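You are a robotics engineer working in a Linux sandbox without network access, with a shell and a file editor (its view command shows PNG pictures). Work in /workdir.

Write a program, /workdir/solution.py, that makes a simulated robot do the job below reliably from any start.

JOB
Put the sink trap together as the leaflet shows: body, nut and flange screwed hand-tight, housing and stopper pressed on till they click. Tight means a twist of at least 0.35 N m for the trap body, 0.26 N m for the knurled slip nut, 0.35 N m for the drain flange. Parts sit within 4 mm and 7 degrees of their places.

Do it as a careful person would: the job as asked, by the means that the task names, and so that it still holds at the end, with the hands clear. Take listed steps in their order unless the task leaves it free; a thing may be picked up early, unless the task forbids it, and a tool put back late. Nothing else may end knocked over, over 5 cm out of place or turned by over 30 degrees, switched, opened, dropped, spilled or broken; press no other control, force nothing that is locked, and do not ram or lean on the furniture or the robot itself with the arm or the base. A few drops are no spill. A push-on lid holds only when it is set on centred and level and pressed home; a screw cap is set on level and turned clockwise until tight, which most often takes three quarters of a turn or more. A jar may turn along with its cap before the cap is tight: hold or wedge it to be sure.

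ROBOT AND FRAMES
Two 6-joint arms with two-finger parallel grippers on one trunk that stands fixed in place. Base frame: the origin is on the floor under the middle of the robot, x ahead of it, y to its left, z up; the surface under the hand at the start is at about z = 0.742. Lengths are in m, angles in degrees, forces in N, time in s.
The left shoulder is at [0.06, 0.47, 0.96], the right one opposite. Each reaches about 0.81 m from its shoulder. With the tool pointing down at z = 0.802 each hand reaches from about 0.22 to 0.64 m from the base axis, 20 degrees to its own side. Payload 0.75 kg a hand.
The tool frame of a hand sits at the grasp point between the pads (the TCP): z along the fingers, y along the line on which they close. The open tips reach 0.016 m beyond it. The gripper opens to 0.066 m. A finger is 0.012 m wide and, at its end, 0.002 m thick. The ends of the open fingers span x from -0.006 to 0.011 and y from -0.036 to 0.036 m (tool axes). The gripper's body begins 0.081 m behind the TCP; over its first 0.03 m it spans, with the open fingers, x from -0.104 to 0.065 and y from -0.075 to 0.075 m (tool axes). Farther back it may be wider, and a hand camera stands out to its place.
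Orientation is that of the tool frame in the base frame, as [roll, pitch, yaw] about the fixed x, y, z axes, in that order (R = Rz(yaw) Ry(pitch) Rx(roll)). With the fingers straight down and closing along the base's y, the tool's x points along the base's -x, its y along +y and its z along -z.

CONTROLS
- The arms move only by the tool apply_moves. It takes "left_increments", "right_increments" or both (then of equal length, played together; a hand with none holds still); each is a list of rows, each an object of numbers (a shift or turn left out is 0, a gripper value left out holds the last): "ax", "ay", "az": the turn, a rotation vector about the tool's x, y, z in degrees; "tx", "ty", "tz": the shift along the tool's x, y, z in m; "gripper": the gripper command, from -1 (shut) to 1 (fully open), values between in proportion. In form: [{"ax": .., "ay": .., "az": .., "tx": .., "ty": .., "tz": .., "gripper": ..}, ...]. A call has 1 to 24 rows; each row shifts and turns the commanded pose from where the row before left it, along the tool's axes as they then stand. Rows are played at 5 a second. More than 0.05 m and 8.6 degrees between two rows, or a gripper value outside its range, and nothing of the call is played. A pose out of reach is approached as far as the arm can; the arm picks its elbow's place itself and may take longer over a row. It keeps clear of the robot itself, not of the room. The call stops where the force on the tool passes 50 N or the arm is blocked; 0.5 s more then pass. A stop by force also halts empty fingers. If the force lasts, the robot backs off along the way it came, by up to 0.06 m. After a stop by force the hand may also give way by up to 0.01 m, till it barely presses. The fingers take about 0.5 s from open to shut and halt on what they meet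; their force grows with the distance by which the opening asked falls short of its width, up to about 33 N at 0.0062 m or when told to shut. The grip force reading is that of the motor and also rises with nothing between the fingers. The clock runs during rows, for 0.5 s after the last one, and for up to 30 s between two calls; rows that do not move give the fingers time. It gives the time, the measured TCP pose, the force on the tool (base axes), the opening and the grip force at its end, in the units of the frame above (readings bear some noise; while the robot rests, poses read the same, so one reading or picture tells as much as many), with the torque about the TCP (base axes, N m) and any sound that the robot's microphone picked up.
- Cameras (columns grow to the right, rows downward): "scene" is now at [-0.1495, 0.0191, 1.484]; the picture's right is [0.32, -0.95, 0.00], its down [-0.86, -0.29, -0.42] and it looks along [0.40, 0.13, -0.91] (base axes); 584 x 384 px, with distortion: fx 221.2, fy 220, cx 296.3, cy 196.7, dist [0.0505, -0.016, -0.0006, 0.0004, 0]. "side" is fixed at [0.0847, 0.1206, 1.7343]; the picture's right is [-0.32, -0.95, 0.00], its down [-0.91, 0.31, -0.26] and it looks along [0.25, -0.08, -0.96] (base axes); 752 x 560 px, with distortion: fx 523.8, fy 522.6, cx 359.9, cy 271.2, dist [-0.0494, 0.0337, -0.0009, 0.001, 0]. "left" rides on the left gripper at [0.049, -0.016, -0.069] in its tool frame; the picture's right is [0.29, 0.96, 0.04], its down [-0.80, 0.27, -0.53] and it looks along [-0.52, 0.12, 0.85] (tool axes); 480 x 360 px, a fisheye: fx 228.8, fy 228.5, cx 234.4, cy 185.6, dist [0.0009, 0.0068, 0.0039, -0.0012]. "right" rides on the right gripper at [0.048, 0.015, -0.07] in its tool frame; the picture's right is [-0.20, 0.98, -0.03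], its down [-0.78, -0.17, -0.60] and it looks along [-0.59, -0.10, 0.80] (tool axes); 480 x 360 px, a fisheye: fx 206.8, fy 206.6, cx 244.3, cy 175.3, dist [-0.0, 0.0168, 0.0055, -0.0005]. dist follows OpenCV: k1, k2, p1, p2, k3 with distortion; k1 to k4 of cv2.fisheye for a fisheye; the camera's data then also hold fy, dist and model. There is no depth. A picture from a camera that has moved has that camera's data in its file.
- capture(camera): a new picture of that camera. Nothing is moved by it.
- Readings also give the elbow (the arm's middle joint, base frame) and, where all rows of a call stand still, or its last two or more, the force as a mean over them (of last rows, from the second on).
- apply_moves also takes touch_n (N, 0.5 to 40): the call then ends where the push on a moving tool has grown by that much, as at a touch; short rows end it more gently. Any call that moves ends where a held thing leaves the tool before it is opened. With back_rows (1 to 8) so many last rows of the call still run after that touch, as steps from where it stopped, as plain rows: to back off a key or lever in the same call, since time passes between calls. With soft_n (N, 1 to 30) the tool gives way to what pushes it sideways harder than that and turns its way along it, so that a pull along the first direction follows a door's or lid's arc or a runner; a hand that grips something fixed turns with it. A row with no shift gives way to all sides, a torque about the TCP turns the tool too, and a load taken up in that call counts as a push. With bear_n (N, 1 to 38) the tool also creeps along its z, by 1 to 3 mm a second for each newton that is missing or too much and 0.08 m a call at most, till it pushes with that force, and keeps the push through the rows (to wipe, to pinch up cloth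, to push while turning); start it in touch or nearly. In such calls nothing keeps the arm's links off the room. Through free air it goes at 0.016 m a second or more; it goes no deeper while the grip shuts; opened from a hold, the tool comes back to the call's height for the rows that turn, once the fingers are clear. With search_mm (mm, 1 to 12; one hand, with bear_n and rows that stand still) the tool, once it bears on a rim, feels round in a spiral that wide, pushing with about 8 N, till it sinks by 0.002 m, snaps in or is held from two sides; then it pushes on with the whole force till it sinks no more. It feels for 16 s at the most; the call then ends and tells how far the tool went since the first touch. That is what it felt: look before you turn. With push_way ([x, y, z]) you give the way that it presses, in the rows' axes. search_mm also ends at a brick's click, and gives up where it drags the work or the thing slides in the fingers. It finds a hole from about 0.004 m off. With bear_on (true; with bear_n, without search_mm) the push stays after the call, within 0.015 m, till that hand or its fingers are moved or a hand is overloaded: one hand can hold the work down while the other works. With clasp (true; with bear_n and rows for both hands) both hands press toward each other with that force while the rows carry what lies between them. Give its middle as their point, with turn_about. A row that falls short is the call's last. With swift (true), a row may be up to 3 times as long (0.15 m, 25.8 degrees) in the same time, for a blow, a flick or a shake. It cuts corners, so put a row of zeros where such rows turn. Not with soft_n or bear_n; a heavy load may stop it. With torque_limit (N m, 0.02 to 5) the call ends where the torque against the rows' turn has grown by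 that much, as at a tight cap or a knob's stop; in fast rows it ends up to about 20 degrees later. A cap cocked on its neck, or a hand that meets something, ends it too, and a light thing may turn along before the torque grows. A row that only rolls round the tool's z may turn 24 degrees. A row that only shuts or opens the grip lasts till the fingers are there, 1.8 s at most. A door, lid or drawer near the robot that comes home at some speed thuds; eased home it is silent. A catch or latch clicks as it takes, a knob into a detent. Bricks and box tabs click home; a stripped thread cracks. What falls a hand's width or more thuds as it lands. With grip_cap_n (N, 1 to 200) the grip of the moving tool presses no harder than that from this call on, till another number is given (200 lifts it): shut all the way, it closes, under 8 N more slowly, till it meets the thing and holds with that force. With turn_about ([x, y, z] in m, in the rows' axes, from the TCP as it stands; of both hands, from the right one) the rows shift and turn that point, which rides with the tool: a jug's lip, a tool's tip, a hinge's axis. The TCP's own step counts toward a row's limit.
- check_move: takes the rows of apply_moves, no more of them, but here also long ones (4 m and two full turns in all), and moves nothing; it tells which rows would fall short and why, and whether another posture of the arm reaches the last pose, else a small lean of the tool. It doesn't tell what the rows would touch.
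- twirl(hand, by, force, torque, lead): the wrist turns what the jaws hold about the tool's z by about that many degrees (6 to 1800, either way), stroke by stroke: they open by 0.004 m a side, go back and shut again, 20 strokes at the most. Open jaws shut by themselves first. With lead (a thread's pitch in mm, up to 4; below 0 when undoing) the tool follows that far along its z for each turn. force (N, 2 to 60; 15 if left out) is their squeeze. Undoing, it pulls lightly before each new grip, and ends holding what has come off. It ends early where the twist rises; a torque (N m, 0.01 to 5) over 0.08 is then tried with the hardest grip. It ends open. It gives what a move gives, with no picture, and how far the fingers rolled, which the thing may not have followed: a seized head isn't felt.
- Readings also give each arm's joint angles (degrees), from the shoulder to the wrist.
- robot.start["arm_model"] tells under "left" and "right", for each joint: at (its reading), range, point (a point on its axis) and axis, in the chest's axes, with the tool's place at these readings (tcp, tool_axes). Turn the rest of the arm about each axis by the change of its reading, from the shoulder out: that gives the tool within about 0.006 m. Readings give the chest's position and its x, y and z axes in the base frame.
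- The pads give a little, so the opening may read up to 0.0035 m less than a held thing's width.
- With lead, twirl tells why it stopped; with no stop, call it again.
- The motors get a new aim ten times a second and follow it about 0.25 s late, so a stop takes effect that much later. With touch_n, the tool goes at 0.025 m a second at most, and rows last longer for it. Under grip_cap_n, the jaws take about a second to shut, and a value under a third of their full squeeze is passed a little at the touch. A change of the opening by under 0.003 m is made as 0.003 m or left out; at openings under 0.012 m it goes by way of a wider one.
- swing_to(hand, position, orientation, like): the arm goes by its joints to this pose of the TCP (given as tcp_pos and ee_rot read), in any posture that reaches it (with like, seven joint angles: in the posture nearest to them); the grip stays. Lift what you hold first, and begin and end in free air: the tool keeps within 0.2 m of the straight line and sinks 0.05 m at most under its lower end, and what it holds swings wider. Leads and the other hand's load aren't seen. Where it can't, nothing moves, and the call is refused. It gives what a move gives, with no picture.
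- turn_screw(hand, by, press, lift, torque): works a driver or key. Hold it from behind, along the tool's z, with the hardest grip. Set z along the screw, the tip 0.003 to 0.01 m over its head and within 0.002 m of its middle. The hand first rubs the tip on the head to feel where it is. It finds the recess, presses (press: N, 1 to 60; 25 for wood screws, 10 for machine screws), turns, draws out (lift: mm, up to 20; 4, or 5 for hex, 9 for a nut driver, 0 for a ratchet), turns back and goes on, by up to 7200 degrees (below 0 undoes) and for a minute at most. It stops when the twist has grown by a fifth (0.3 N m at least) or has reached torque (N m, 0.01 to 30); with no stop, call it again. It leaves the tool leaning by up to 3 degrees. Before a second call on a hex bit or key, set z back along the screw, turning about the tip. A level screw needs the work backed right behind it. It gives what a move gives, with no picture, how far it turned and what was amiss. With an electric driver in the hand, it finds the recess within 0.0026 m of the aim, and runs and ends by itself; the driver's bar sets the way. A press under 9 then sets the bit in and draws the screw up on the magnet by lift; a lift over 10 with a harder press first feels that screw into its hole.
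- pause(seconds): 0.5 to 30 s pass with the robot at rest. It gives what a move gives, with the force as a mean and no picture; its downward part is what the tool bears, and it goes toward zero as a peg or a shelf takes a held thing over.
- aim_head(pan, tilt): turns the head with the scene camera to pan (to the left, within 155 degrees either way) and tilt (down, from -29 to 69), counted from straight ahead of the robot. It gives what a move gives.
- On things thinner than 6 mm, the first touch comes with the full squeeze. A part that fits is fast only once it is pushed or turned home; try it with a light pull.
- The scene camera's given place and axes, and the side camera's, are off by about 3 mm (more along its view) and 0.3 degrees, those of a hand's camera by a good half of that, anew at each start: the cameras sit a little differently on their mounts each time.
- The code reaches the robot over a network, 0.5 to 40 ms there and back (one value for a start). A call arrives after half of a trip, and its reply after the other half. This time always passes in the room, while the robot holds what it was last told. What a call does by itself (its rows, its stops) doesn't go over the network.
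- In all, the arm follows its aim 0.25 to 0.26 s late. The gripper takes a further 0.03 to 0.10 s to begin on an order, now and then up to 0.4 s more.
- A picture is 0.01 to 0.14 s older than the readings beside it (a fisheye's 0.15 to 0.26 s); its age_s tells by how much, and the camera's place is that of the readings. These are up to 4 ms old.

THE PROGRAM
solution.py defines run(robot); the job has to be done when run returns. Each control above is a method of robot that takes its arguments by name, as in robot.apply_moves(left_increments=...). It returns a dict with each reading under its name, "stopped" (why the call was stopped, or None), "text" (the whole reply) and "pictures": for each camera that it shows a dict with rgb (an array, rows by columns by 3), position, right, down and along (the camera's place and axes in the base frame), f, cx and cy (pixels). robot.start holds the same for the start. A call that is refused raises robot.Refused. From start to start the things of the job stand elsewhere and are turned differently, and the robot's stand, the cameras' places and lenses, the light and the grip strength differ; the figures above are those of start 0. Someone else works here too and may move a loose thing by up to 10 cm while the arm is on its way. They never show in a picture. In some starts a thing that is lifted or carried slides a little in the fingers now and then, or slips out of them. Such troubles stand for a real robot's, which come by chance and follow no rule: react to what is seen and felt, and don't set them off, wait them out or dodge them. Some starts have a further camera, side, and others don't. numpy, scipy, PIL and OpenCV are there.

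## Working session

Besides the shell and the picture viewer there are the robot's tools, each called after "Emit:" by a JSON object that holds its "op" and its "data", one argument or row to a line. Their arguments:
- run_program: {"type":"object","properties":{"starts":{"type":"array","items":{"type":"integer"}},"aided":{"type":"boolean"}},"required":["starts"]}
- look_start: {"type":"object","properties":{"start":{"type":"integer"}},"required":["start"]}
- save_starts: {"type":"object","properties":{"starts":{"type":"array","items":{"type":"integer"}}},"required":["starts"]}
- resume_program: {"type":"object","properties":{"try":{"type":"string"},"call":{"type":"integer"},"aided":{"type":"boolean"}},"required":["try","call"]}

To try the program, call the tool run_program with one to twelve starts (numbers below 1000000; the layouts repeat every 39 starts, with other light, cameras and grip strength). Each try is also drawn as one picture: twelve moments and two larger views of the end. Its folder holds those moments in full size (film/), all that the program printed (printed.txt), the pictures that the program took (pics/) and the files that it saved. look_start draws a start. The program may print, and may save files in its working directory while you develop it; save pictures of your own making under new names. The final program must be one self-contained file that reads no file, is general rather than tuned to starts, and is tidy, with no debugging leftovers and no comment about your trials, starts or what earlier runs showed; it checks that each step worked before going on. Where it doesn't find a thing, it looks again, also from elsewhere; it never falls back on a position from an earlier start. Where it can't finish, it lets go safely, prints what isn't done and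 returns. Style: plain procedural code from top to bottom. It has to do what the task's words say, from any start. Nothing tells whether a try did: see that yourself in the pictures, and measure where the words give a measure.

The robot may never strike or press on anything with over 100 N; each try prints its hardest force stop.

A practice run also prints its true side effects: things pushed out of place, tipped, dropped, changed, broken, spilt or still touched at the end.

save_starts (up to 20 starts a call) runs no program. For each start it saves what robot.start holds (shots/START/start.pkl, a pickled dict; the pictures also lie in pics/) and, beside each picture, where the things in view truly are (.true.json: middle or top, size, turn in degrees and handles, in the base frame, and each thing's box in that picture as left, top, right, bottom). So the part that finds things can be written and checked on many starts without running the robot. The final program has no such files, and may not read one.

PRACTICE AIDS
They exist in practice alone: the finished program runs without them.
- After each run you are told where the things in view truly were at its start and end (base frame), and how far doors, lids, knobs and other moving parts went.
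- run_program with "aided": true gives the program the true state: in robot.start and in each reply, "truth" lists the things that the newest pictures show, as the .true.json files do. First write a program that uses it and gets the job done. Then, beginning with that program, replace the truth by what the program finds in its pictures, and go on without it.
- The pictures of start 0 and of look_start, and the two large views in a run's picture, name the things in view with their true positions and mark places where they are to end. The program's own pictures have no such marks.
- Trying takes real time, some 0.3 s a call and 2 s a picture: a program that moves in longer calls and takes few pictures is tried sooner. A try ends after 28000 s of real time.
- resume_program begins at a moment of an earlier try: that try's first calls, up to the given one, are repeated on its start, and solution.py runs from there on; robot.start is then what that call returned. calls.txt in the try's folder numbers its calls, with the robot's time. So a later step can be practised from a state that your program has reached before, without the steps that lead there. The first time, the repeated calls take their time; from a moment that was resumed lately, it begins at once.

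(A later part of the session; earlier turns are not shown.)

```bash
cd /workdir && cat src/80_build.py
```

```text
# ---------------------------------------------------------------- putting the trap together

# The leaflet's steps: the part that each one goes on, and the height of its underside above the cup's,
# in mm at the nominal size, when it is just set on and when it is home.
STEPS = dict(
    strainer=Record(on="cup", rest=7.7, home=7.7), gasket=Record(on="cup", rest=39.7, home=39.7),
    body=Record(on="cup", rest=49.2, home=42.6, twist=0.35), pipe=Record(on="body", rest=67.2, home=67.2),
    washer=Record(on="pipe", rest=98.8, home=98.8), nut=Record(on="pipe", rest=96.8, home=90.9, twist=0.26),
    housing=Record(on="pipe", rest=128.8, home=127.8), seal=Record(on="housing", rest=160.8, home=160.8),
    flange=Record(on="housing", rest=159.6, home=153.6, twist=0.35),
    stopper=Record(on="flange", rest=161.9, home=160.9))
STROKE = 155 * DEG
PITCH = 2.0
# A thread takes about three turns; more or less, depending on where it catches.
SHORTEST_THREAD = 740 * DEG
LONGEST_THREAD = 1100 * DEG


def top_of_trap(job):
    return max((top_of(job, job.parts[name]) for name in job.built), key=lambda top: top[2])


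def put_at(job, part, height):
    part.frame = pose(np.eye(3), on_axis(job, height))


def clear_trap(job, arm):
    rise(job, arm, max(top_of_trap(job)[2] - apply(tool_pose(arm), TIP)[2], 0) + 24 * MM)


def free_side(arm, yaw):
    """The way from the fingers to the middle of the ring that they hold."""
    return np.sign(arm.holds.frame[1, 3]) * leaning(yaw, 0)[:, 1]


def entry_pose(job, arm, yaw, nudge):
    """Tool pose that has the held part just over the rim that it goes on. A ring dips its free side over
    the rim, since the finger inside it can go no deeper."""
    part = arm.holds
    rim = top_of(job, job.parts[STEPS[part.name].on]) + nudge
    if part.name not in RINGS:
        return carry_pose(arm, pose(np.eye(3), rim + 3 * MM * UP), yaw)
    free = free_side(arm, yaw)
    ring = pose(turn_onto(UP, UP + 0.12 * free), rim + 1 * MM * free)
    tool = carry_pose(arm, ring, yaw)
    lowest = min(apply(tool, TIP)[2] - 4.5 * MM * abs(tool[2, 0]), apply(ring, -part.shape[0, 0] * free)[2])
    return shifted(tool, (rim[2] - lowest + 10 * MM) * UP)


def lower_part(job, arm, entry):
    """Lower the held part from its entry pose until it rests; tells whether it has gone in."""
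    part, step = arm.holds, STEPS[arm.holds.name]
    depth = top_of(job, job.parts[step.on])[2] - on_axis(job, step.rest)[2] + 3 * MM
    left = feed(job, arm, shifted(entry, -(depth + 2 * MM) * UP)) - 2 * MM
    trace(job, arm, "rests", left / MM)
    return left < (1.8 if part.name == "body" else 4) * MM


def hook_ring(job, arm, entry, yaw):
    """Hook a ring's free side over the rim and draw it against the neck, so that its held side clears the rim."""
    if feed(job, arm, shifted(entry, -9 * MM * UP), 1.5) > 3 * MM:
        return False
    q = true_angles(arm)
    sweep = jacobian(arm, q, entry[:3, 3])[:3, 0] @ free_side(arm, yaw)
    pull = -(4 * MM + miss_of(arm, entry) @ free_side(arm, yaw)) / sweep
    slack, arm.side[0] = (np.sign(pull) - arm.side[0]) * friction(arm, q)[0], np.sign(pull)
    drive(job, arm, [arm.aim + (pull + slack) * share * np.eye(6)[0] for share in (0.5, 1)], rest=1)
    trace(job, arm, "hooked", miss_of(arm, entry) / MM, free_side(arm, yaw))
    return True


def set_on(job, part):
    """Bring a part to the trap and lower it until it rests; try again a little aside if it lands on the rim."""
    base = job.parts[STEPS[part.name].on]
    grasp = best_grasp(job, part, part.frame, pose(np.eye(3), top_of(job, base)))
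    arm, job.heard = grasp.arm, ""
    take(job, part, grasp)
    for x, y in ((0, 0), (0, 0), (1, 0), (-1, 0), (0, 1), (0, -1)):
        nudge = about(2, grasp.then) @ [x, y, 0] * 1.5 * MM
        shots = two_views(job, arm, [base])
        check_load(job, arm, shots)
        check_trap(job, shots, base)
        entry = entry_pose(job, arm, grasp.then, nudge)
        travel(job, arm, shifted(entry, run_up(arm, entry)))
        for _ in range(3):
            line_up(job, arm, entry)
            check_load(job, arm, [snap(job, arm)])
            entry = entry_pose(job, arm, grasp.then, nudge)
            if length(miss_of(arm, entry)[:2]) < 1.4 * MM:
                break
        if hook_ring(job, arm, entry, grasp.then) if part.name in RINGS else lower_part(job, arm, entry):
            let_go(job, arm)
            put_at(job, part, STEPS[part.name].rest)
            part.heading, part.turned = grasp.then, 0.0
            job.built.append(part.name)
            return clear_trap(job, arm)
        straight(job, arm, shifted(entry, 22 * MM * UP))
    raise RuntimeError("the %s doesn't go on the %s" % (part.name, base.name))


def upright_pose(arm, point, angle, off=0.0):
    """The hand straight above a point, with its wrist rolled to an angle and the fingertips at the point."""
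    rotation = leaning(outward(arm, point) - angle - arm.errors[5], 0)
    return pose(rotation, point - rotation @ [off, 0, TIP[2]])


def look_down(job, part, high=0.2 * MM):
    """Hover over the trap and look at it from both sides of the hand's axis."""
    arm = job.worker
    set_fingers(job, arm, OPEN)
    above = upright_pose(arm, top_of_trap(job) + 2 * MM * UP, np.pi - STROKE)
    travel(job, arm, shifted(above, run_up(arm, above)))
    shots = [snap(job, arm)]
    roll(job, arm, -np.pi, 23 * DEG)
    shots.append(snap(job, arm))
    check_trap(job, shots, part, high)
    return shots


def roll_across(job, direction):
    """Roll the hovering hand forward, no more than needed, until its fingers stand on both sides of a heading."""
    angle = (outward(job.worker, top_of_trap(job)) - direction + STROKE) % np.pi
    roll(job, job.worker, angle, 23 * DEG)
    return angle - STROKE


def reach_down(job, height, gap, off=0.0, angle=-STROKE, force=4.0):
    """Lower the fingertips along the trap to a height or until they press; returns the height that they are at."""
    arm = job.worker
    set_fingers(job, arm, gap)
    line_up(job, arm, upright_pose(arm, top_of_trap(job) + 2 * MM * UP, angle, off), 1.3 * MM)
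    feed(job, arm, upright_pose(arm, on_axis(job, height), angle, off), force)
    trace(job, arm, "reached", height)
    return height_of(job, apply(tool_pose(arm), TIP))


def bear(job, arm, force):
    """Press straight down from where the hand is, with no push to the side."""
    q = true_angles(arm)
    arm.side = np.eye(6)[1] * (force > 0)
    aim = q + lead(arm, q) + pressing(arm, q, force)
    drive(job, arm, [(arm.aim + aim) / 2, aim], rest=2)
    trace(job, arm, "bear", force)


def centre_gasket(job, angle):
    """Close the fingers round the cup, which shoves a gasket that lies on the neck's rim back to the middle."""
    arm, cup = job.worker, job.parts["cup"]
    reach_down(job, STEPS["gasket"].home - 2, OPEN, TIP[0], angle)
    set_fingers(job, arm, grip_width(job, cup) - 2 * MM)
    set_fingers(job, arm, OPEN)
    clear_trap(job, arm)


def seat_ring(job, ring):
    """Push a ring down with both fingertips, which its neck guides, until it is felt in its seat. A cocked ring
    gives way best at its high side, which is most often where the fingers held it."""
    arm, step, felt = job.worker, STEPS[ring.name], np.inf
    neck = job.parts[step.on]
    top = step.home + SHAPES[ring.name][0][3]
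    gap = 2 * neck.shape[-1, 1] * job.scale + 0.6 * grip_width(job, ring)
    for count, aside in enumerate(np.array([0, 0, 60, 120, 30, 90, 150, 0, 60, 120]) * DEG):
        shots = look_down(job, neck)
        lift, *slope = see_gasket(job, shots, top) if ring.name == "gasket" else np.zeros(3)
        trace(job, arm, "ring seen", lift, length(slope), np.arctan2(*slope[::-1]) / DEG)
        if abs(felt - top) < 2 and lift < 3:
            return
        cocked = lift > 3 and length(slope) > 2
        angle = roll_across(job, np.arctan2(slope[0], -slope[1]) if cocked else ring.heading - aside)
        if cocked and count % 3 == 1:
            centre_gasket(job, angle)
            continue
        felt = reach_down(job, top - 4, gap, TIP[0], angle, 12)
        trace(job, arm, "ring felt", felt - top)
        bear(job, arm, 0)
        set_fingers(job, arm, gap + 14 * MM)
        clear_trap(job, arm)
    raise RuntimeError("the %s isn't felt in its seat" % ring.name)


def press_home(job, part):
    """Press on the housing's shoulder or the stopper's cap, harder and harder, until it clicks."""
    arm, step = job.worker, STEPS[part.name]
    look_down(job, part)
    if part.name == "housing":
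        face, gap = step.rest + SHAPES["housing"][1][3], 2 * part.shape[-1, 1] * job.scale + 4 * MM
    else:
        face, gap = step.rest + SHAPES["stopper"][1][3], 14 * MM
    if abs(reach_down(job, face - 5, gap, TIP[0]) - face) > 3.5:
        raise RuntimeError("the %s isn't felt on the trap" % part.name)
    if part.name == "housing":
        set_fingers(job, arm, 0)
    for force in range(4, 44, 3):
        bear(job, arm, force)
        if arm.force[2] > 41 or "snap" in job.heard and force > 8:
            break
    bear(job, arm, 0)
    set_fingers(job, arm, gap + 6 * MM)
    clear_trap(job, arm)
    if "snap" not in job.heard:
        raise RuntimeError("the %s didn't click" % part.name)
    put_at(job, part, step.home)


def hold_pose(job, arm, part, back):
    """The hand round the cup or the housing from the side; at the housing it tips up to keep under the other one."""
    height, lean = dict(cup=(17, 90), housing=(21, 100))[part.name]
    point = apply(part.frame, height * MM * job.scale * UP)
    rotation = leaning(outward(arm, point), lean * DEG)
    return pose(rotation, point - rotation @ [4 * MM, 0, 10 * MM] - back * heading(outward(arm, point)))


def come_beside(job, arm, part, lift=0.0):
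    set_fingers(job, arm, OPEN)
    travel(job, arm, shifted(hold_pose(job, arm, part, 130 * MM), (lift + 25 * MM) * UP))


def hold(job, arm, part):
    """Take hold of a part of the trap from the side, so that it can't turn along."""
    shots = []
    for back in (80 * MM, 45 * MM):
        straight(job, arm, hold_pose(job, arm, part, back), free=True)
        shots.insert(0, snap(job, arm))
    check_trap(job, shots, part, 2 * MM)
    if feed(job, arm, hold_pose(job, arm, part, 0), 4, heading(outward(arm, top_of_trap(job)))) > 3 * MM:
        raise RuntimeError("the fingers didn't get round the %s" % part.name)
    shut_on(job, arm, part)
    bear(job, arm, 0)


def withdraw(job, arm):
    """Open a level hand and draw it back from the trap."""
    tool = tool_pose(arm)
    way = 140 * MM - length((on_axis(job, 0) - tool[:3, 3])[:2])
    if tool[2, 2] > -0.3 and way > 20 * MM:
        set_fingers(job, arm, OPEN)
        straight(job, arm, shifted(tool_pose(arm), -way * unit(tool[:3, 2] * [1, 1, 0])))


def grip_from_above(job, part, level, angle=-STROKE):
    height = height_of(job, part.frame[:3, 3]) + level
    if reach_down(job, height, grip_opening(job, part, level), angle=angle) > height + 4:
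        raise RuntimeError("the fingers didn't get round the %s" % part.name)
    shut_on(job, job.worker, part, level)


def turn_by(job, part, angle, pace):
    """Turn the gripped part clockwise; returns the twist that is then felt."""
    arm = job.worker
    roll(job, arm, angle, pace)
    part.turned += angle
    put_at(job, part, max(height_of(job, part.frame[:3, 3]) - PITCH * angle / (2 * np.pi), STEPS[part.name].home))
    trace(job, arm, "turn", part.turned / DEG, arm.read[5] / DEG, (arm.aim - arm.read)[5] / DEG, other_arm(job, arm).moment[2], tool_pose(arm)[:2, 3] / MM)
    return arm.moment[2]


def run_down(job, part, force, until=np.inf):
    """Turn quickly, pressing lightly, to the end of the stroke or until the twist rises or the hand wanders."""
    arm, start = job.worker, tool_pose(job.worker)
    bear(job, arm, force)
    while arm.read[5] < STROKE - 5 * DEG and part.turned < until:
        twist = turn_by(job, part, min(45 * DEG, STROKE - arm.read[5]), 16 * DEG)
        if twist > 0.25 or length((tool_pose(arm) - start)[:2, 3]) > 9 * MM:
            part.turned = max(part.turned, LONGEST_THREAD)
            break
    bear(job, arm, 0)


def tighten(job, part):
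    """Turn in small steps, to the end of the stroke or until the twist stays well over the one asked for
    or the pads slip. Tells whether the part is tight."""
    arm, twists, wanted = job.worker, np.zeros(2), STEPS[part.name].twist
    while arm.read[5] < STROKE and twists[-2:].min() < wanted + 0.18 and (twists > 0.25).sum() < 9:
        step = 6 if twists[-1] < 0.2 else 2 if twists[-1] < wanted + 0.18 else 0.5
        twists = np.r_[twists, turn_by(job, part, step * DEG, 7 * DEG)]
    bear(job, arm, 0)
    return np.convolve(twists, [0.5, 0.5]).max() > wanted + 0.1


def tighten_in_air(job, part, level, angle):
    """Lift the trap by the part, high enough for the other hand to hold the cup, tighten the part,
    and stand the trap back on the board."""
    arm, helper, cup = job.worker, other_arm(job, job.worker), job.parts["cup"]
    for lift in np.arange(65, 150, 10) * MM:
        if all(clearance(job, helper, shifted(hold_pose(job, helper, cup, back), lift * UP), OPEN, job.built) > 12 * MM
               for back in np.arange(0, 140, 10) * MM):
            break
    come_beside(job, helper, cup, lift)
    grip_from_above(job, part, level, angle)
    built, start = [job.parts[name] for name in job.built], tool_pose(arm)
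    frames = [each.frame for each in built]
    try:
        rise(job, arm, lift)
        move_parts(built, tool_pose(arm) @ inverse(start))
        hold(job, helper, cup)
        return tighten(job, part)
    finally:
        for each, frame in zip(built, frames):
            each.frame = frame
        withdraw(job, helper)
        if grips(job, arm, part, level):
            down = upright_pose(arm, apply(start, TIP * UP), arm.read[5])
            line_up(job, arm, shifted(down, 4 * MM * UP), 4 * MM)
            feed(job, arm, shifted(down, -8 * MM * UP), 3)


def screw(job, part):
    """Turn a part clockwise, stroke by stroke, until it is tight. The housing turns freely on the pipe,
    so the other hand holds it all along against the flange."""
    arm, helper, step, tight = job.worker, other_arm(job, job.worker), STEPS[part.name], False
    if part.name == "flange":
        park(job, arm)
        come_beside(job, helper, job.parts["housing"])
        hold(job, helper, job.parts["housing"])
    shots = look_down(job, part, 1.5 * MM)
    for _ in range(8):
        if part.name == "flange":
            grip_from_above(job, part, GRIP_AT["flange"])
            run_down(job, part, 3, SHORTEST_THREAD)
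            tight = part.turned >= SHORTEST_THREAD and tighten(job, part)
        elif part.turned < LONGEST_THREAD or height_of(job, part.frame[:3, 3]) > step.rest - 3:
            grip_from_above(job, part, GRIP_AT[part.name])
            run_down(job, part, 8 if part.turned < LONGEST_THREAD else 15)
        elif part.name == "body":
            tight = tighten_in_air(job, part, 22, roll_across(job, outlet_heading(job, shots)))
        else:
            tight = tighten_in_air(job, part, GRIP_AT["nut"], -STROKE)
        set_fingers(job, arm, arm.gap + 16 * MM)
        centre_trap(job, tool_pose(arm)[:3, 3])
        clear_trap(job, arm)
        shots = look_down(job, part, 1.5 * MM)
        if tight:
            break
    withdraw(job, helper)
    park(job, helper)
    if not tight or height_of(job, part.frame[:3, 3]) > step.home + 2.5:
        raise RuntimeError("the %s isn't screwed home" % part.name)


FINISH = dict(gasket=seat_ring, body=screw, washer=seat_ring, nut=screw, housing=press_home, seal=seat_ring,
              flange=screw, stopper=press_home)


def add_part(job, part):
    if part.name not in job.built:
        stand_up(job, part)
        if part.name == "cup":
            move_cup(job)
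        else:
            set_on(job, part)
    if part.name in FINISH:
        park(job, other_arm(job, job.worker))
        FINISH[part.name](job, part)
```

```bash
cd /workdir && cat src/55_find.py src/40_parts.py
```

```text
# ---------------------------------------------------------------- finding the parts

MIDDLE = np.array([0.43, 0.02, 0.0])
REACH = (0.25, 0.49, 0)
RAIL = 7.5 * MM
BOARD = 5.5 * MM
APART = 28 * MM
# Merits of a fit from which a part counts as likely, and as plainly, found.
LIKELY = 0.38
PLAIN = 0.48


def nearest_views(shots, point, count=6):
    views = [shot for shot in shots if sample(clear_view(shot), project(shot, point[None]))[0] > 0]
    return sorted(views, key=lambda shot: length(camera_pose(shot)[:3, 3] - point))[:count]


def red_places(shots):
    """The few places on the table that are most clearly redder than everything round them."""
    places, chosen = MIDDLE + 0.755 * UP + lattice(REACH, 5 * MM), []
    around = np.array([np.zeros(3)] + [65 * MM * heading(angle) for angle in np.arange(6) * 60 * DEG])
    redness = np.zeros((len(around), len(places)))
    for shot in shots:
        red, green, blue = np.log(shot.rgb.astype(np.float32) + 15).transpose(2, 0, 1)
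        mask = np.clip(red - np.maximum(green, blue) - 0.35, 0, 0.3) * clear_view(shot)
        redness += sample(cv2.GaussianBlur(mask, (0, 0), 16), project(shot, places + around[:, None]))
    excess = redness[0] - redness[1:].max(0)
    for _ in range(3):
        chosen.append(places[excess.argmax()])
        excess[length(places - chosen[-1]) < 40 * MM] = -np.inf
    return chosen


def measure_seal(job, shots):
    """The red seal is told by its colour. It gives the parts' size and, lying on its rails, the board's height."""
    fits, shifts = [], lattice((0.028, 0.028, 0.028), 2.5 * MM)
    for rank, place in enumerate(red_places(shots)):
        for job.scale in (0.92, 0.97, 1.02, 1.07):
            seal, views = make_part("seal", pose(np.eye(3), place)), nearest_views(shots, place)
            seal.frame[:3, 3] += shifts[try_shifts(job, views, [seal], (), shifts, 1.2, 10 * MM).argmax()]
            score = fit_parts(job, views, [seal], doubt=2 * MM, size=0.03) - 0.03 * rank
            fits.append((score, job.scale, seal.frame[2, 3] - RAIL))
    score, job.scale, job.board = max(fits)
    if score < SURE:
        raise RuntimeError("the seal doesn't show")


def resting_frames(job, part):
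    """The ways in which a part can lie on a level top, with its middle over the origin; upright comes first."""
    frames = [np.eye(4)]
    if part.name in RINGS:
        return [shifted(frames[0], RAIL * UP)] + frames
    corners = np.array([(radius, z) for radius, *ends in part.shape[:, 1:4] for z in ends]) * job.scale
    hull = ConvexHull(np.vstack([corners, corners * [-1, 1]]))
    for (x, z, offset), side in zip(hull.equations, hull.points[hull.simplices]):
        if x > -0.01 and z > -0.99 and length(side[0] - side[1]) > 12 * MM:
            for yaw in np.arange(24 if z < 0.99 else 1) * 15 * DEG:
                rotation = about(2, yaw) @ about(1, np.arctan2(x, -z))
                frames.append(pose(rotation, [*-rotation[:2, 2] * corners[-1, 1] / 2, -offset]))
    return frames


def standing_out(scores):
    """How far each score in a square of 3 mm steps exceeds those 6 mm off. An outline that merely lies along
    a straight edge, or in clutter, doesn't stand out."""
    ring = np.uint8(abs(length(lattice((2, 2, 0), 1)) - 2.1) < 0.2).reshape(5, 5)
    square = scores.reshape(int(np.sqrt(len(scores))), -1)
    return (square - 0.7 * cv2.dilate(square, ring, borderValue=1)).ravel()


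def examine(job, shots, part, frame):
    """A copy of a part, fitted to the pictures near a frame, with the fit's merit. It keeps the frame's tilt
    unless another is clearly better."""
    trial, views = copy_at(part, frame), nearest_views(shots, middle_of(job, copy_at(part, frame)))
    trial.merit = 0.0
    if len(views) < 3:
        return trial
    rough_fit(job, views, [trial], (), 4 * MM, 7.5 * MM)
    score, level = fit_parts(job, views, [trial], doubt=1.5 * MM, tilt=0.01 * DEG), trial.frame
    tilted = fit_parts(job, views, [trial], doubt=3.5 * MM, tilt=10 * DEG) - 0.03 * (frame[2, 2] > 0.99)
    if tilted < score:
        trial.frame = level
    if -BOARD - 5 * MM < heights(job, trial)[0] - job.board < RAIL + 5 * MM:
        peak = standing_out(try_shifts(job, views, [trial], (), lattice((7 * MM, 7 * MM, 0), 3 * MM)))[12]
        trial.merit = max(score, tilted) + peak - 0.06 * (frame[2, 2] < -0.99)
    return trial


def search(job, shots, part, frames, taken):
    """The likeliest frames of a part all over the table, apart from places that are taken."""
    shifts, found, chosen = lattice((0.037, 0.037, 0), 3 * MM), [], []
    for tile in MIDDLE + job.board * UP + lattice(REACH, 0.06):
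        views = nearest_views(shots, tile + part.shape[-1, 3] / 2 * UP, 4)
        free = KDTree(taken[:, :2]).query((tile + shifts)[:, :2])[0] > APART
        for frame in frames if free.any() else ():
            scores = free * standing_out(try_shifts(job, views, [copy_at(part, shifted(frame, tile))], (), shifts,
                                                    1.2, 7 * MM))
            found.append((scores.max(), shifted(frame, tile + shifts[scores.argmax()])))
    for _, frame in sorted(found, key=lambda place: -place[0])[:60]:
        if all(length((frame - other)[:3, 3]) > 20 * MM or length((frame - other)[:3, 2]) > 0.4 for other in chosen):
            chosen.append(frame)
    return chosen[:5 + len(frames) // 8]


def locate(job, shots, lost, known):
    """Find parts anywhere on the table, first standing and then lying in any way; the best fits get their
    places first, the stopper a little later, since its plain disc fits other rims too. Returns the names
    of those that don't show."""
    for upright, needed in ((True, PLAIN), (False, LIKELY)):
        taken, trials = np.vstack([job.leaflet] + [middle_of(job, part) for part in known]), []
        for part in lost:
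            frames = resting_frames(job, part)
            frames = frames[:1] if upright else frames + [shifted(frame, -BOARD * UP) for frame in frames]
            trials += [(examine(job, shots, part, frame), part) for frame in search(job, shots, part, frames, taken)]
        for trial, part in sorted(trials, key=lambda pair: 0.15 * (pair[1].name == "stopper") - pair[0].merit):
            trace_found(job, trial)
            if trial.merit > needed and all(
                    other is not part and length((middle_of(job, other) - middle_of(job, trial))[:2]) > APART
                    for other in known):
                part.frame, known = trial.frame, known + [part]
        lost = [part for part in lost if not any(part is other for other in known)]
    return [part.name for part in lost]


def leaflet_spots(spots):
    """The spots on the slanting plane behind the board, which bears most of them."""
    spots = spots[(abs(spots - [0.72, 0.1, 0.88]) < [0.18, 0.5, 0.16]).all(1)]
    terms, miss = np.c_[spots[:, 1:], np.ones(len(spots))], np.zeros(len(spots))
    for _ in range(20):
        weight = 1 / np.hypot(miss, 2 * MM)
        miss = spots[:, 0] - terms @ np.linalg.lstsq(terms * weight[:, None], spots[:, 0] * weight, rcond=None)[0]
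    return spots[abs(miss) < 4 * MM]


def map_surroundings(job, points):
    """Keep the spots of the leaflet and other scenery, the rails' place, and how far the board surely goes."""
    places = np.array([[*middle_of(job, part)[:2], heights(job, part)[0]] for part in job.parts.values()])
    above = points[:, 2] - job.board
    apart = KDTree(places[:, :2]).query(points[:, :2])[0]
    points = points[(above > 0.02) & (above < 0.27) & (points[:, 0] > 0.3) & ((apart > 0.06) | (above > 0.1))]
    job.scenery = KDTree(np.vstack([job.leaflet, points[KDTree(points).query(points, 5)[0][:, 4] < 0.04]]))
    job.rails = [job.parts[name].frame[:3, 3].copy() for name in RINGS]
    corners = cv2.convexHull(np.float32(places[places[:, 2] > job.board - BOARD / 2, :2]))[:, 0]
    job.board_outline = np.c_[corners, np.full(len(corners), job.board)]


def find_everything(job):
    """Look round with both arms; learn their errors from the pictures, and find all the parts in them."""
    for arm in job.arms:
        swing(job, arm, PARKED)
    shots = [shot for arm in job.arms for shot in survey(job, arm)]
    spots = calibrate(job, shots).points
    job.leaflet = leaflet_spots(spots)
    measure_seal(job, shots)
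    job.parts = {name: make_part(name, pose(np.eye(3), MIDDLE + job.board * UP)) for name in SHAPES}
    missing = locate(job, shots, list(job.parts.values()), [])
    map_surroundings(job, spots)
    if missing:
        look_again(job, job.parts[missing[0]])
        map_surroundings(job, spots)


def whole_trap(job):
    """The trap, as far as it is built, as one part."""
    cup = job.parts["cup"]
    tubes = np.vstack([job.parts[name].shape + (job.parts[name].frame - cup.frame)[2, 3] / job.scale
                       * np.array([0, 0, 1, 1, 0, 0]) for name in job.built if name not in RINGS + ("strainer",)])
    return Record(name="trap", shape=tubes[tubes[:, 3].argsort()], frame=cup.frame, hand=None)


def look_again(job, part):
    """Look over the whole board for what has moved or fallen, and from elsewhere if the trap or the part
    whose turn it is doesn't show."""
    shots = []
    for turned in (0, 60):
        shots += [shot for arm in job.arms for shot in look_round(job, arm, turned)]
        things = [each for each in job.parts.values() if each.name not in job.built]
        things += [whole_trap(job)] if job.built else []
        lost, known = [], []
        for thing in things:
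            trial = examine(job, shots, thing, thing.frame)
            trace_found(job, trial)
            if trial.merit > PLAIN:
                thing.frame = trial.frame
                known.append(thing)
            else:
                lost.append(thing)
        missing = locate(job, shots, lost, known)
        if job.built and "trap" not in missing:
            if things[-1].frame[2, 2] < 0.99:
                raise RuntimeError("the trap doesn't stand upright")
            centre_trap(job, things[-1].frame[:3, 3])
        if not {"trap", part.name} & set(missing):
            return
    raise RuntimeError("no picture shows the " + " or the ".join(missing))


# ---------------------------------------------------------------- parts

# Each part is a stack of tubes, in mm at the nominal size:
# inner radius, outer radius, bottom, top, and the bevels of the top's inner and outer edge.
SHAPES = {
    "cup": [(18.8, 27, 1, 40, 0, 0), (18.8, 22.5, 40, 52, 0.7, 0.8)],
    "strainer": [(14, 17.2, 0, 17.5, 0, 0), (0, 2.5, 17.5, 41.5, 0, 0), (0, 6.4, 41.5, 55.3, 0, 0)],
    "gasket": [(23.2, 27, 0, 3, 0, 0)],
    "body": [(16.5, 27, 0, 44, 0, 3.7), (16.5, 20, 44, 56, 0.7, 0.8)],
    "pipe": [(13, 16, 0, 75, 0.6, 0.6)],
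    "washer": [(16.7, 19.5, 0, 6, 0, 0)],
    "nut": [(16.4, 24.8, 0, 18, 0, 1.1)],
    "housing": [(16.4, 20, 0, 16, 0, 0), (16.4, 26.7, 16, 33, 0, 0), (16.4, 19.7, 33, 39, 0.7, 0.7)],
    "seal": [(20.5, 27, 0, 7, 0, 0)],
    "flange": [(12.5, 16, 0, 13.5, 0, 0), (12.5, 29, 13.5, 21, 1, 1)],
    "stopper": [(0, 11.8, 0, 17, 0, 0), (0, 24, 17, 24, 0, 0.9)],
}
RINGS = ("gasket", "washer", "seal")
EDGE_STEPS = np.arange(-12, 12.1, 0.5)
# Shares of a part's outline that the pictures must bear out for it to count as found, and as beyond doubt.
FOUND = 0.24
SURE = 0.35


def make_part(name, frame):
    """frame: the middle of the part's underside, in the base frame or, while a hand holds it, in the tool's."""
    return Record(name=name, shape=np.array(SHAPES[name]) * MM, frame=frame, hand=None, heading=0.0, turned=0.0)


def copy_at(part, frame):
    return Record(name=part.name, shape=part.shape, frame=frame, hand=None)


def carrier_of(part, shot=None):
    return np.eye(4) if part.hand is None else tool_pose(part.hand, shot and shot.reads[part.hand.name])


def place_of(part, shot=None):
    return carrier_of(part, shot) @ part.frame


def top_of(job, part):
    return apply(place_of(part), part.shape[-1, 3] * job.scale * UP)


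def middle_of(job, part):
    return apply(place_of(part), part.shape[-1, 3] * job.scale / 2 * UP)


def heights(job, part):
    """How low and how high a part reaches, however it lies."""
    frame = place_of(part)
    along, across = part.shape[:, 2:4] * frame[2, 2], part.shape[:, 1:2] * length(frame[:2, 2])
    return frame[2, 3] + job.scale * np.array([(along - across).min(), (along + across).max()])


def behind(tubes, points, eye):
    """Which of the points the tubes hide from the eye; all in the tubes' frame."""
    solids = np.vstack([tubes[:, :4] - tubes[:, 5:] * [0, 0, 0, 1], tubes[:, :4] + tubes[:, [4, 5, 5, 5]] * [1, -1, 0, 0]])
    inner, outer, low, high = (solids + np.array([1, -1, 1, -1]) * 0.15 * MM).T[:, :, None]
    way = eye - points + 1e-9
    ends = np.sort(np.clip([(low - points[:, 2]) / way[:, 2], (high - points[:, 2]) / way[:, 2]], 0, 1), 0)
    closest = np.clip(-(points * way)[:, :2].sum(1) / (way ** 2)[:, :2].sum(1), *ends)
    radius = length(points[:, :2] + np.array([*ends, closest])[..., None] * way[:, :2])
    return np.any((ends[1] > ends[0]) & (radius[2] < outer) & (radius.max(0) > inner), 0)


def rims(part):
    """Radius and height of the circular edges that show on a part, at the nominal size."""
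    if part.name in RINGS:
        return np.array([(r, z) for r in part.shape[0, :2] for z in (0.5 * MM, part.shape[0, 3] - 0.4 * MM)])
    found = set()
    for inner, _, _, high, bevel, _ in part.shape[part.shape[:, 0] > 0][-1:]:
        found |= {(inner + bevel, high), (inner, high - bevel)}
    for _, outer, low, high, _, bevel in part.shape:
        found |= {(outer, low), (outer, high - bevel), (outer - bevel, high)}
    return np.array(sorted(found))


def outline(job, part, eye, spacing):
    """Points on the rims and flanks that the eye sees, and the way the outline runs there."""
    tubes, points, ways = part.shape * job.scale, [], []
    for radius, z in rims(part) * job.scale:
        angle = np.linspace(0, 2 * np.pi, int(2 * np.pi * radius / spacing), endpoint=False)
        points.append(np.c_[radius * np.cos(angle), radius * np.sin(angle), z + 0 * angle])
        ways.append(np.c_[-np.sin(angle), np.cos(angle), 0 * angle])
    for _, outer, low, high, _, bevel in tubes[tubes[:, 1] < 0.7 * length(eye[:2])]:
        z = np.arange(low + spacing / 2, high - bevel, spacing)[:, None]
        for side in (-1, 1):
            points.append(outer * heading(np.arctan2(eye[1], eye[0]) + side * np.arccos(outer / length(eye[:2])))
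                          + z * UP)
            ways.append(UP + 0 * z)
    points, ways = np.vstack(points), np.vstack(ways)
    seen = ~behind(tubes, points, eye)
    return points[seen], ways[seen]


def contrast(shot):
    """The picture, smoothed a little, on a scale on which its grain is about the same everywhere."""
    if shot.smooth is None:
        shot.smooth = cv2.GaussianBlur(np.sqrt(shot.rgb.astype(np.float32) + 20), (0, 0), 0.7)
    return shot.smooth


def edge_map(shot, blur):
    """Which way the picture's edges run, as the cosine and sine of twice the angle; strong ones count no more."""
    if blur not in shot.maps:
        x, y = (cv2.Scharr(contrast(shot), cv2.CV_32F, k, 1 - k, scale=1 / 32) for k in (1, 0))
        power = (x * x + y * y).sum(2)
        level = 0.5 * power + cv2.GaussianBlur(power, (0, 0), 1.5) + 0.1
        field = np.dstack([(y * y - x * x).sum(2), -2 * (x * y).sum(2)]) * (clear_view(shot) / level)[..., None]
        shot.maps[blur] = cv2.GaussianBlur(field, (0, 0), blur)
    return shot.maps[blur]


def in_sight(job, shot, part, others, spacing):
    """The part's outline in the base frame, without what the fingers and other parts hide."""
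    frame, eye = place_of(part, shot), camera_pose(shot)[:3, 3]
    points, ways = outline(job, part, apply(inverse(frame), eye), spacing)
    points = apply(frame, points)
    seen = sample(clear_view(shot), project(shot, points)) > 0
    for other in others:
        into = inverse(place_of(other, shot))
        apart = angle_between(-apply(into, eye), into[:3, :3] @ (frame[:3, 3] - eye))
        if other is not part and apart * length(apply(into, eye)) < 0.11:
            seen &= ~behind(other.shape * job.scale, apply(into, points), apply(into, eye))
    return points[seen], ways[seen] @ frame[:3, :3].T


def edges_near(job, shot, part, others=(), spacing=2 * MM):
    """Follow a part's outline through a picture. Gives its points, how the picture's outline shifts
    crosswise when they move, and where and how strong the edges are that lie beside each."""
    points, ways = in_sight(job, shot, part, others, spacing)
    nudged = project(shot, points[:, None] + 0.1 * MM * np.eye(4, 3, -1))
    pixels, slope = nudged[:, 0], (nudged[:, 1:] - nudged[:, :1]) / (0.1 * MM)
    along = np.einsum("ni,nij->nj", ways, slope)
    across = unit(along)[:, ::-1] * [1, -1]
    grid = pixels[:, None] + across[:, None] * EDGE_STEPS[:, None]
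    profile = sum(sample(contrast(shot), grid + k * spacing * along[:, None]) for k in (-0.33, 0, 0.33)) / 3
    step = length(profile[:, 2:] - profile[:, :-2])
    before, at, after = step[:, :-2], step[:, 1:-1], step[:, 2:]
    peak = (at > before) & (at >= after) & (sample(clear_view(shot), grid[:, 2:-2]) > 0)
    return Record(points=points, pixels=pixels, slope=np.einsum("nij,nj->ni", slope, across),
                  offset=EDGE_STEPS[2:-2] + peak * 0.25 * (after - before) / (abs(2 * at - before - after) + 1e-9),
                  strength=peak * at ** 2 / (at ** 2 + 0.6 ** 2), span=np.minimum(length(along) * spacing, 4))


def likeness(edges, blur):
    """For each outline point: how well edges within blur pixels bear it out, and their mean offset."""
    weight = edges.strength * np.exp(-0.5 * (edges.offset / blur) ** 2)
    total = weight.sum(1)
    return np.minimum(total, 1), (weight * edges.offset).sum(1) / (total + 1e-9)


def along_edges(shot, points, ways, shifts=0.0, blur=0.7):
    """How well a picture's edges run the given ways at the points, after each of the shifts."""
    along = unit(project(shot, points + 0.1 * MM * ways) - project(shot, points))
    found = sample(edge_map(shot, blur), project(shot, points + shifts))
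    return found[..., 0] * (along[..., 0] ** 2 - along[..., 1] ** 2) + found[..., 1] * 2 * along.prod(-1)


def try_shifts(job, shots, parts, others, shifts, blur=0.7, spacing=4 * MM):
    """How well the parts' outlines would lie on the pictures' edges after each of the shifts."""
    total, count = np.zeros(len(shifts)), 1
    for shot in shots:
        for part in parts:
            points, ways = in_sight(job, shot, part, others, spacing)
            carried = (place_of(part, shot) @ inverse(place_of(part, shots[0])))[:3, :3]
            total += along_edges(shot, points, ways, (shifts @ carried.T)[:, None], blur).sum(1)
            count += len(points)
    return total / count


def lattice(reach, step):
    """Shifts in even steps, up to a reach along x, y and z."""
    axes = [np.arange(-int(r / step), int(r / step) + 1) * step for r in reach]
    return np.stack(np.meshgrid(*axes, indexing="ij"), -1).reshape(-1, 3)


def move_parts(parts, move, shot=None):
    for part in parts:
        part.frame = inverse(carrier_of(part, shot)) @ move @ place_of(part, shot)


def rough_fit(job, shots, parts, others, wide, high):
    shifts = lattice((wide, wide, high), 1.2 * MM)
    move_parts(parts, pose(np.eye(3), shifts[try_shifts(job, shots, parts, others, shifts).argmax()]), shots[0])


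def fit_parts(job, shots, parts, others=(), doubt=3 * MM, tilt=2 * DEG, size=1e-5, lift=9 * MM):
    """Shift and tilt parts that hang together until their outlines lie on the pictures' edges.
    Returns the share of the outline that is borne out."""
    start = place_of(parts[0], shots[0])
    spread = np.r_[3 * doubt, 3 * doubt, lift, tilt, tilt, size, np.full(3 * len(shots), 0.3 * MM)]
    total, score = np.zeros(len(spread)), 0.0
    for reach in np.geomspace(doubt, 0.15 * MM, 14):
        normal, pull, borne, whole = np.diag(spread ** -2), -total / spread ** 2, 0, 1e-9
        frame = place_of(parts[0], shots[0])
        centre = apply(frame, parts[0].shape[-1, 3] * job.scale * UP)
        for k, shot in enumerate(shots):
            carried = place_of(parts[0], shot) @ inverse(frame)
            for part in parts:
                edges = edges_near(job, shot, part, [*parts, *others])
                slope = edges.slope @ carried[:3, :3]
                lever = apply(inverse(carried), edges.points) - centre
                rows = np.zeros((len(slope), len(spread)))
                rows[:, :6] = np.c_[slope, np.cross(lever, slope) @ start[:3, :2], (lever * slope).sum(1)]
                rows[:, 6 + 3 * k:9 + 3 * k] = slope * (part.hand is not shot.arm)
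                edges.offset = edges.offset - (rows[:, 6:] @ total[6:])[:, None]
                blur = np.clip(reach * length(slope), 0.6, 5)
                weight, offset = likeness(edges, blur[:, None])
                borne, whole = borne + weight @ edges.span, whole + edges.span.sum()
                weight = 0.05 * weight * edges.span / blur ** 2
                normal += (rows.T * weight) @ rows
                pull += rows.T @ (weight * offset)
        change = np.linalg.solve(normal, pull) * 1.3
        total += change
        job.scale *= 1 + change[5]
        move_parts(parts, shifted(swung(np.eye(4), turn(start[:3, :2] @ change[3:5]), centre),
                                  change[:3] + change[5] * (frame[:3, 3] - centre)), shots[0])
        score = borne / whole
    return score
```

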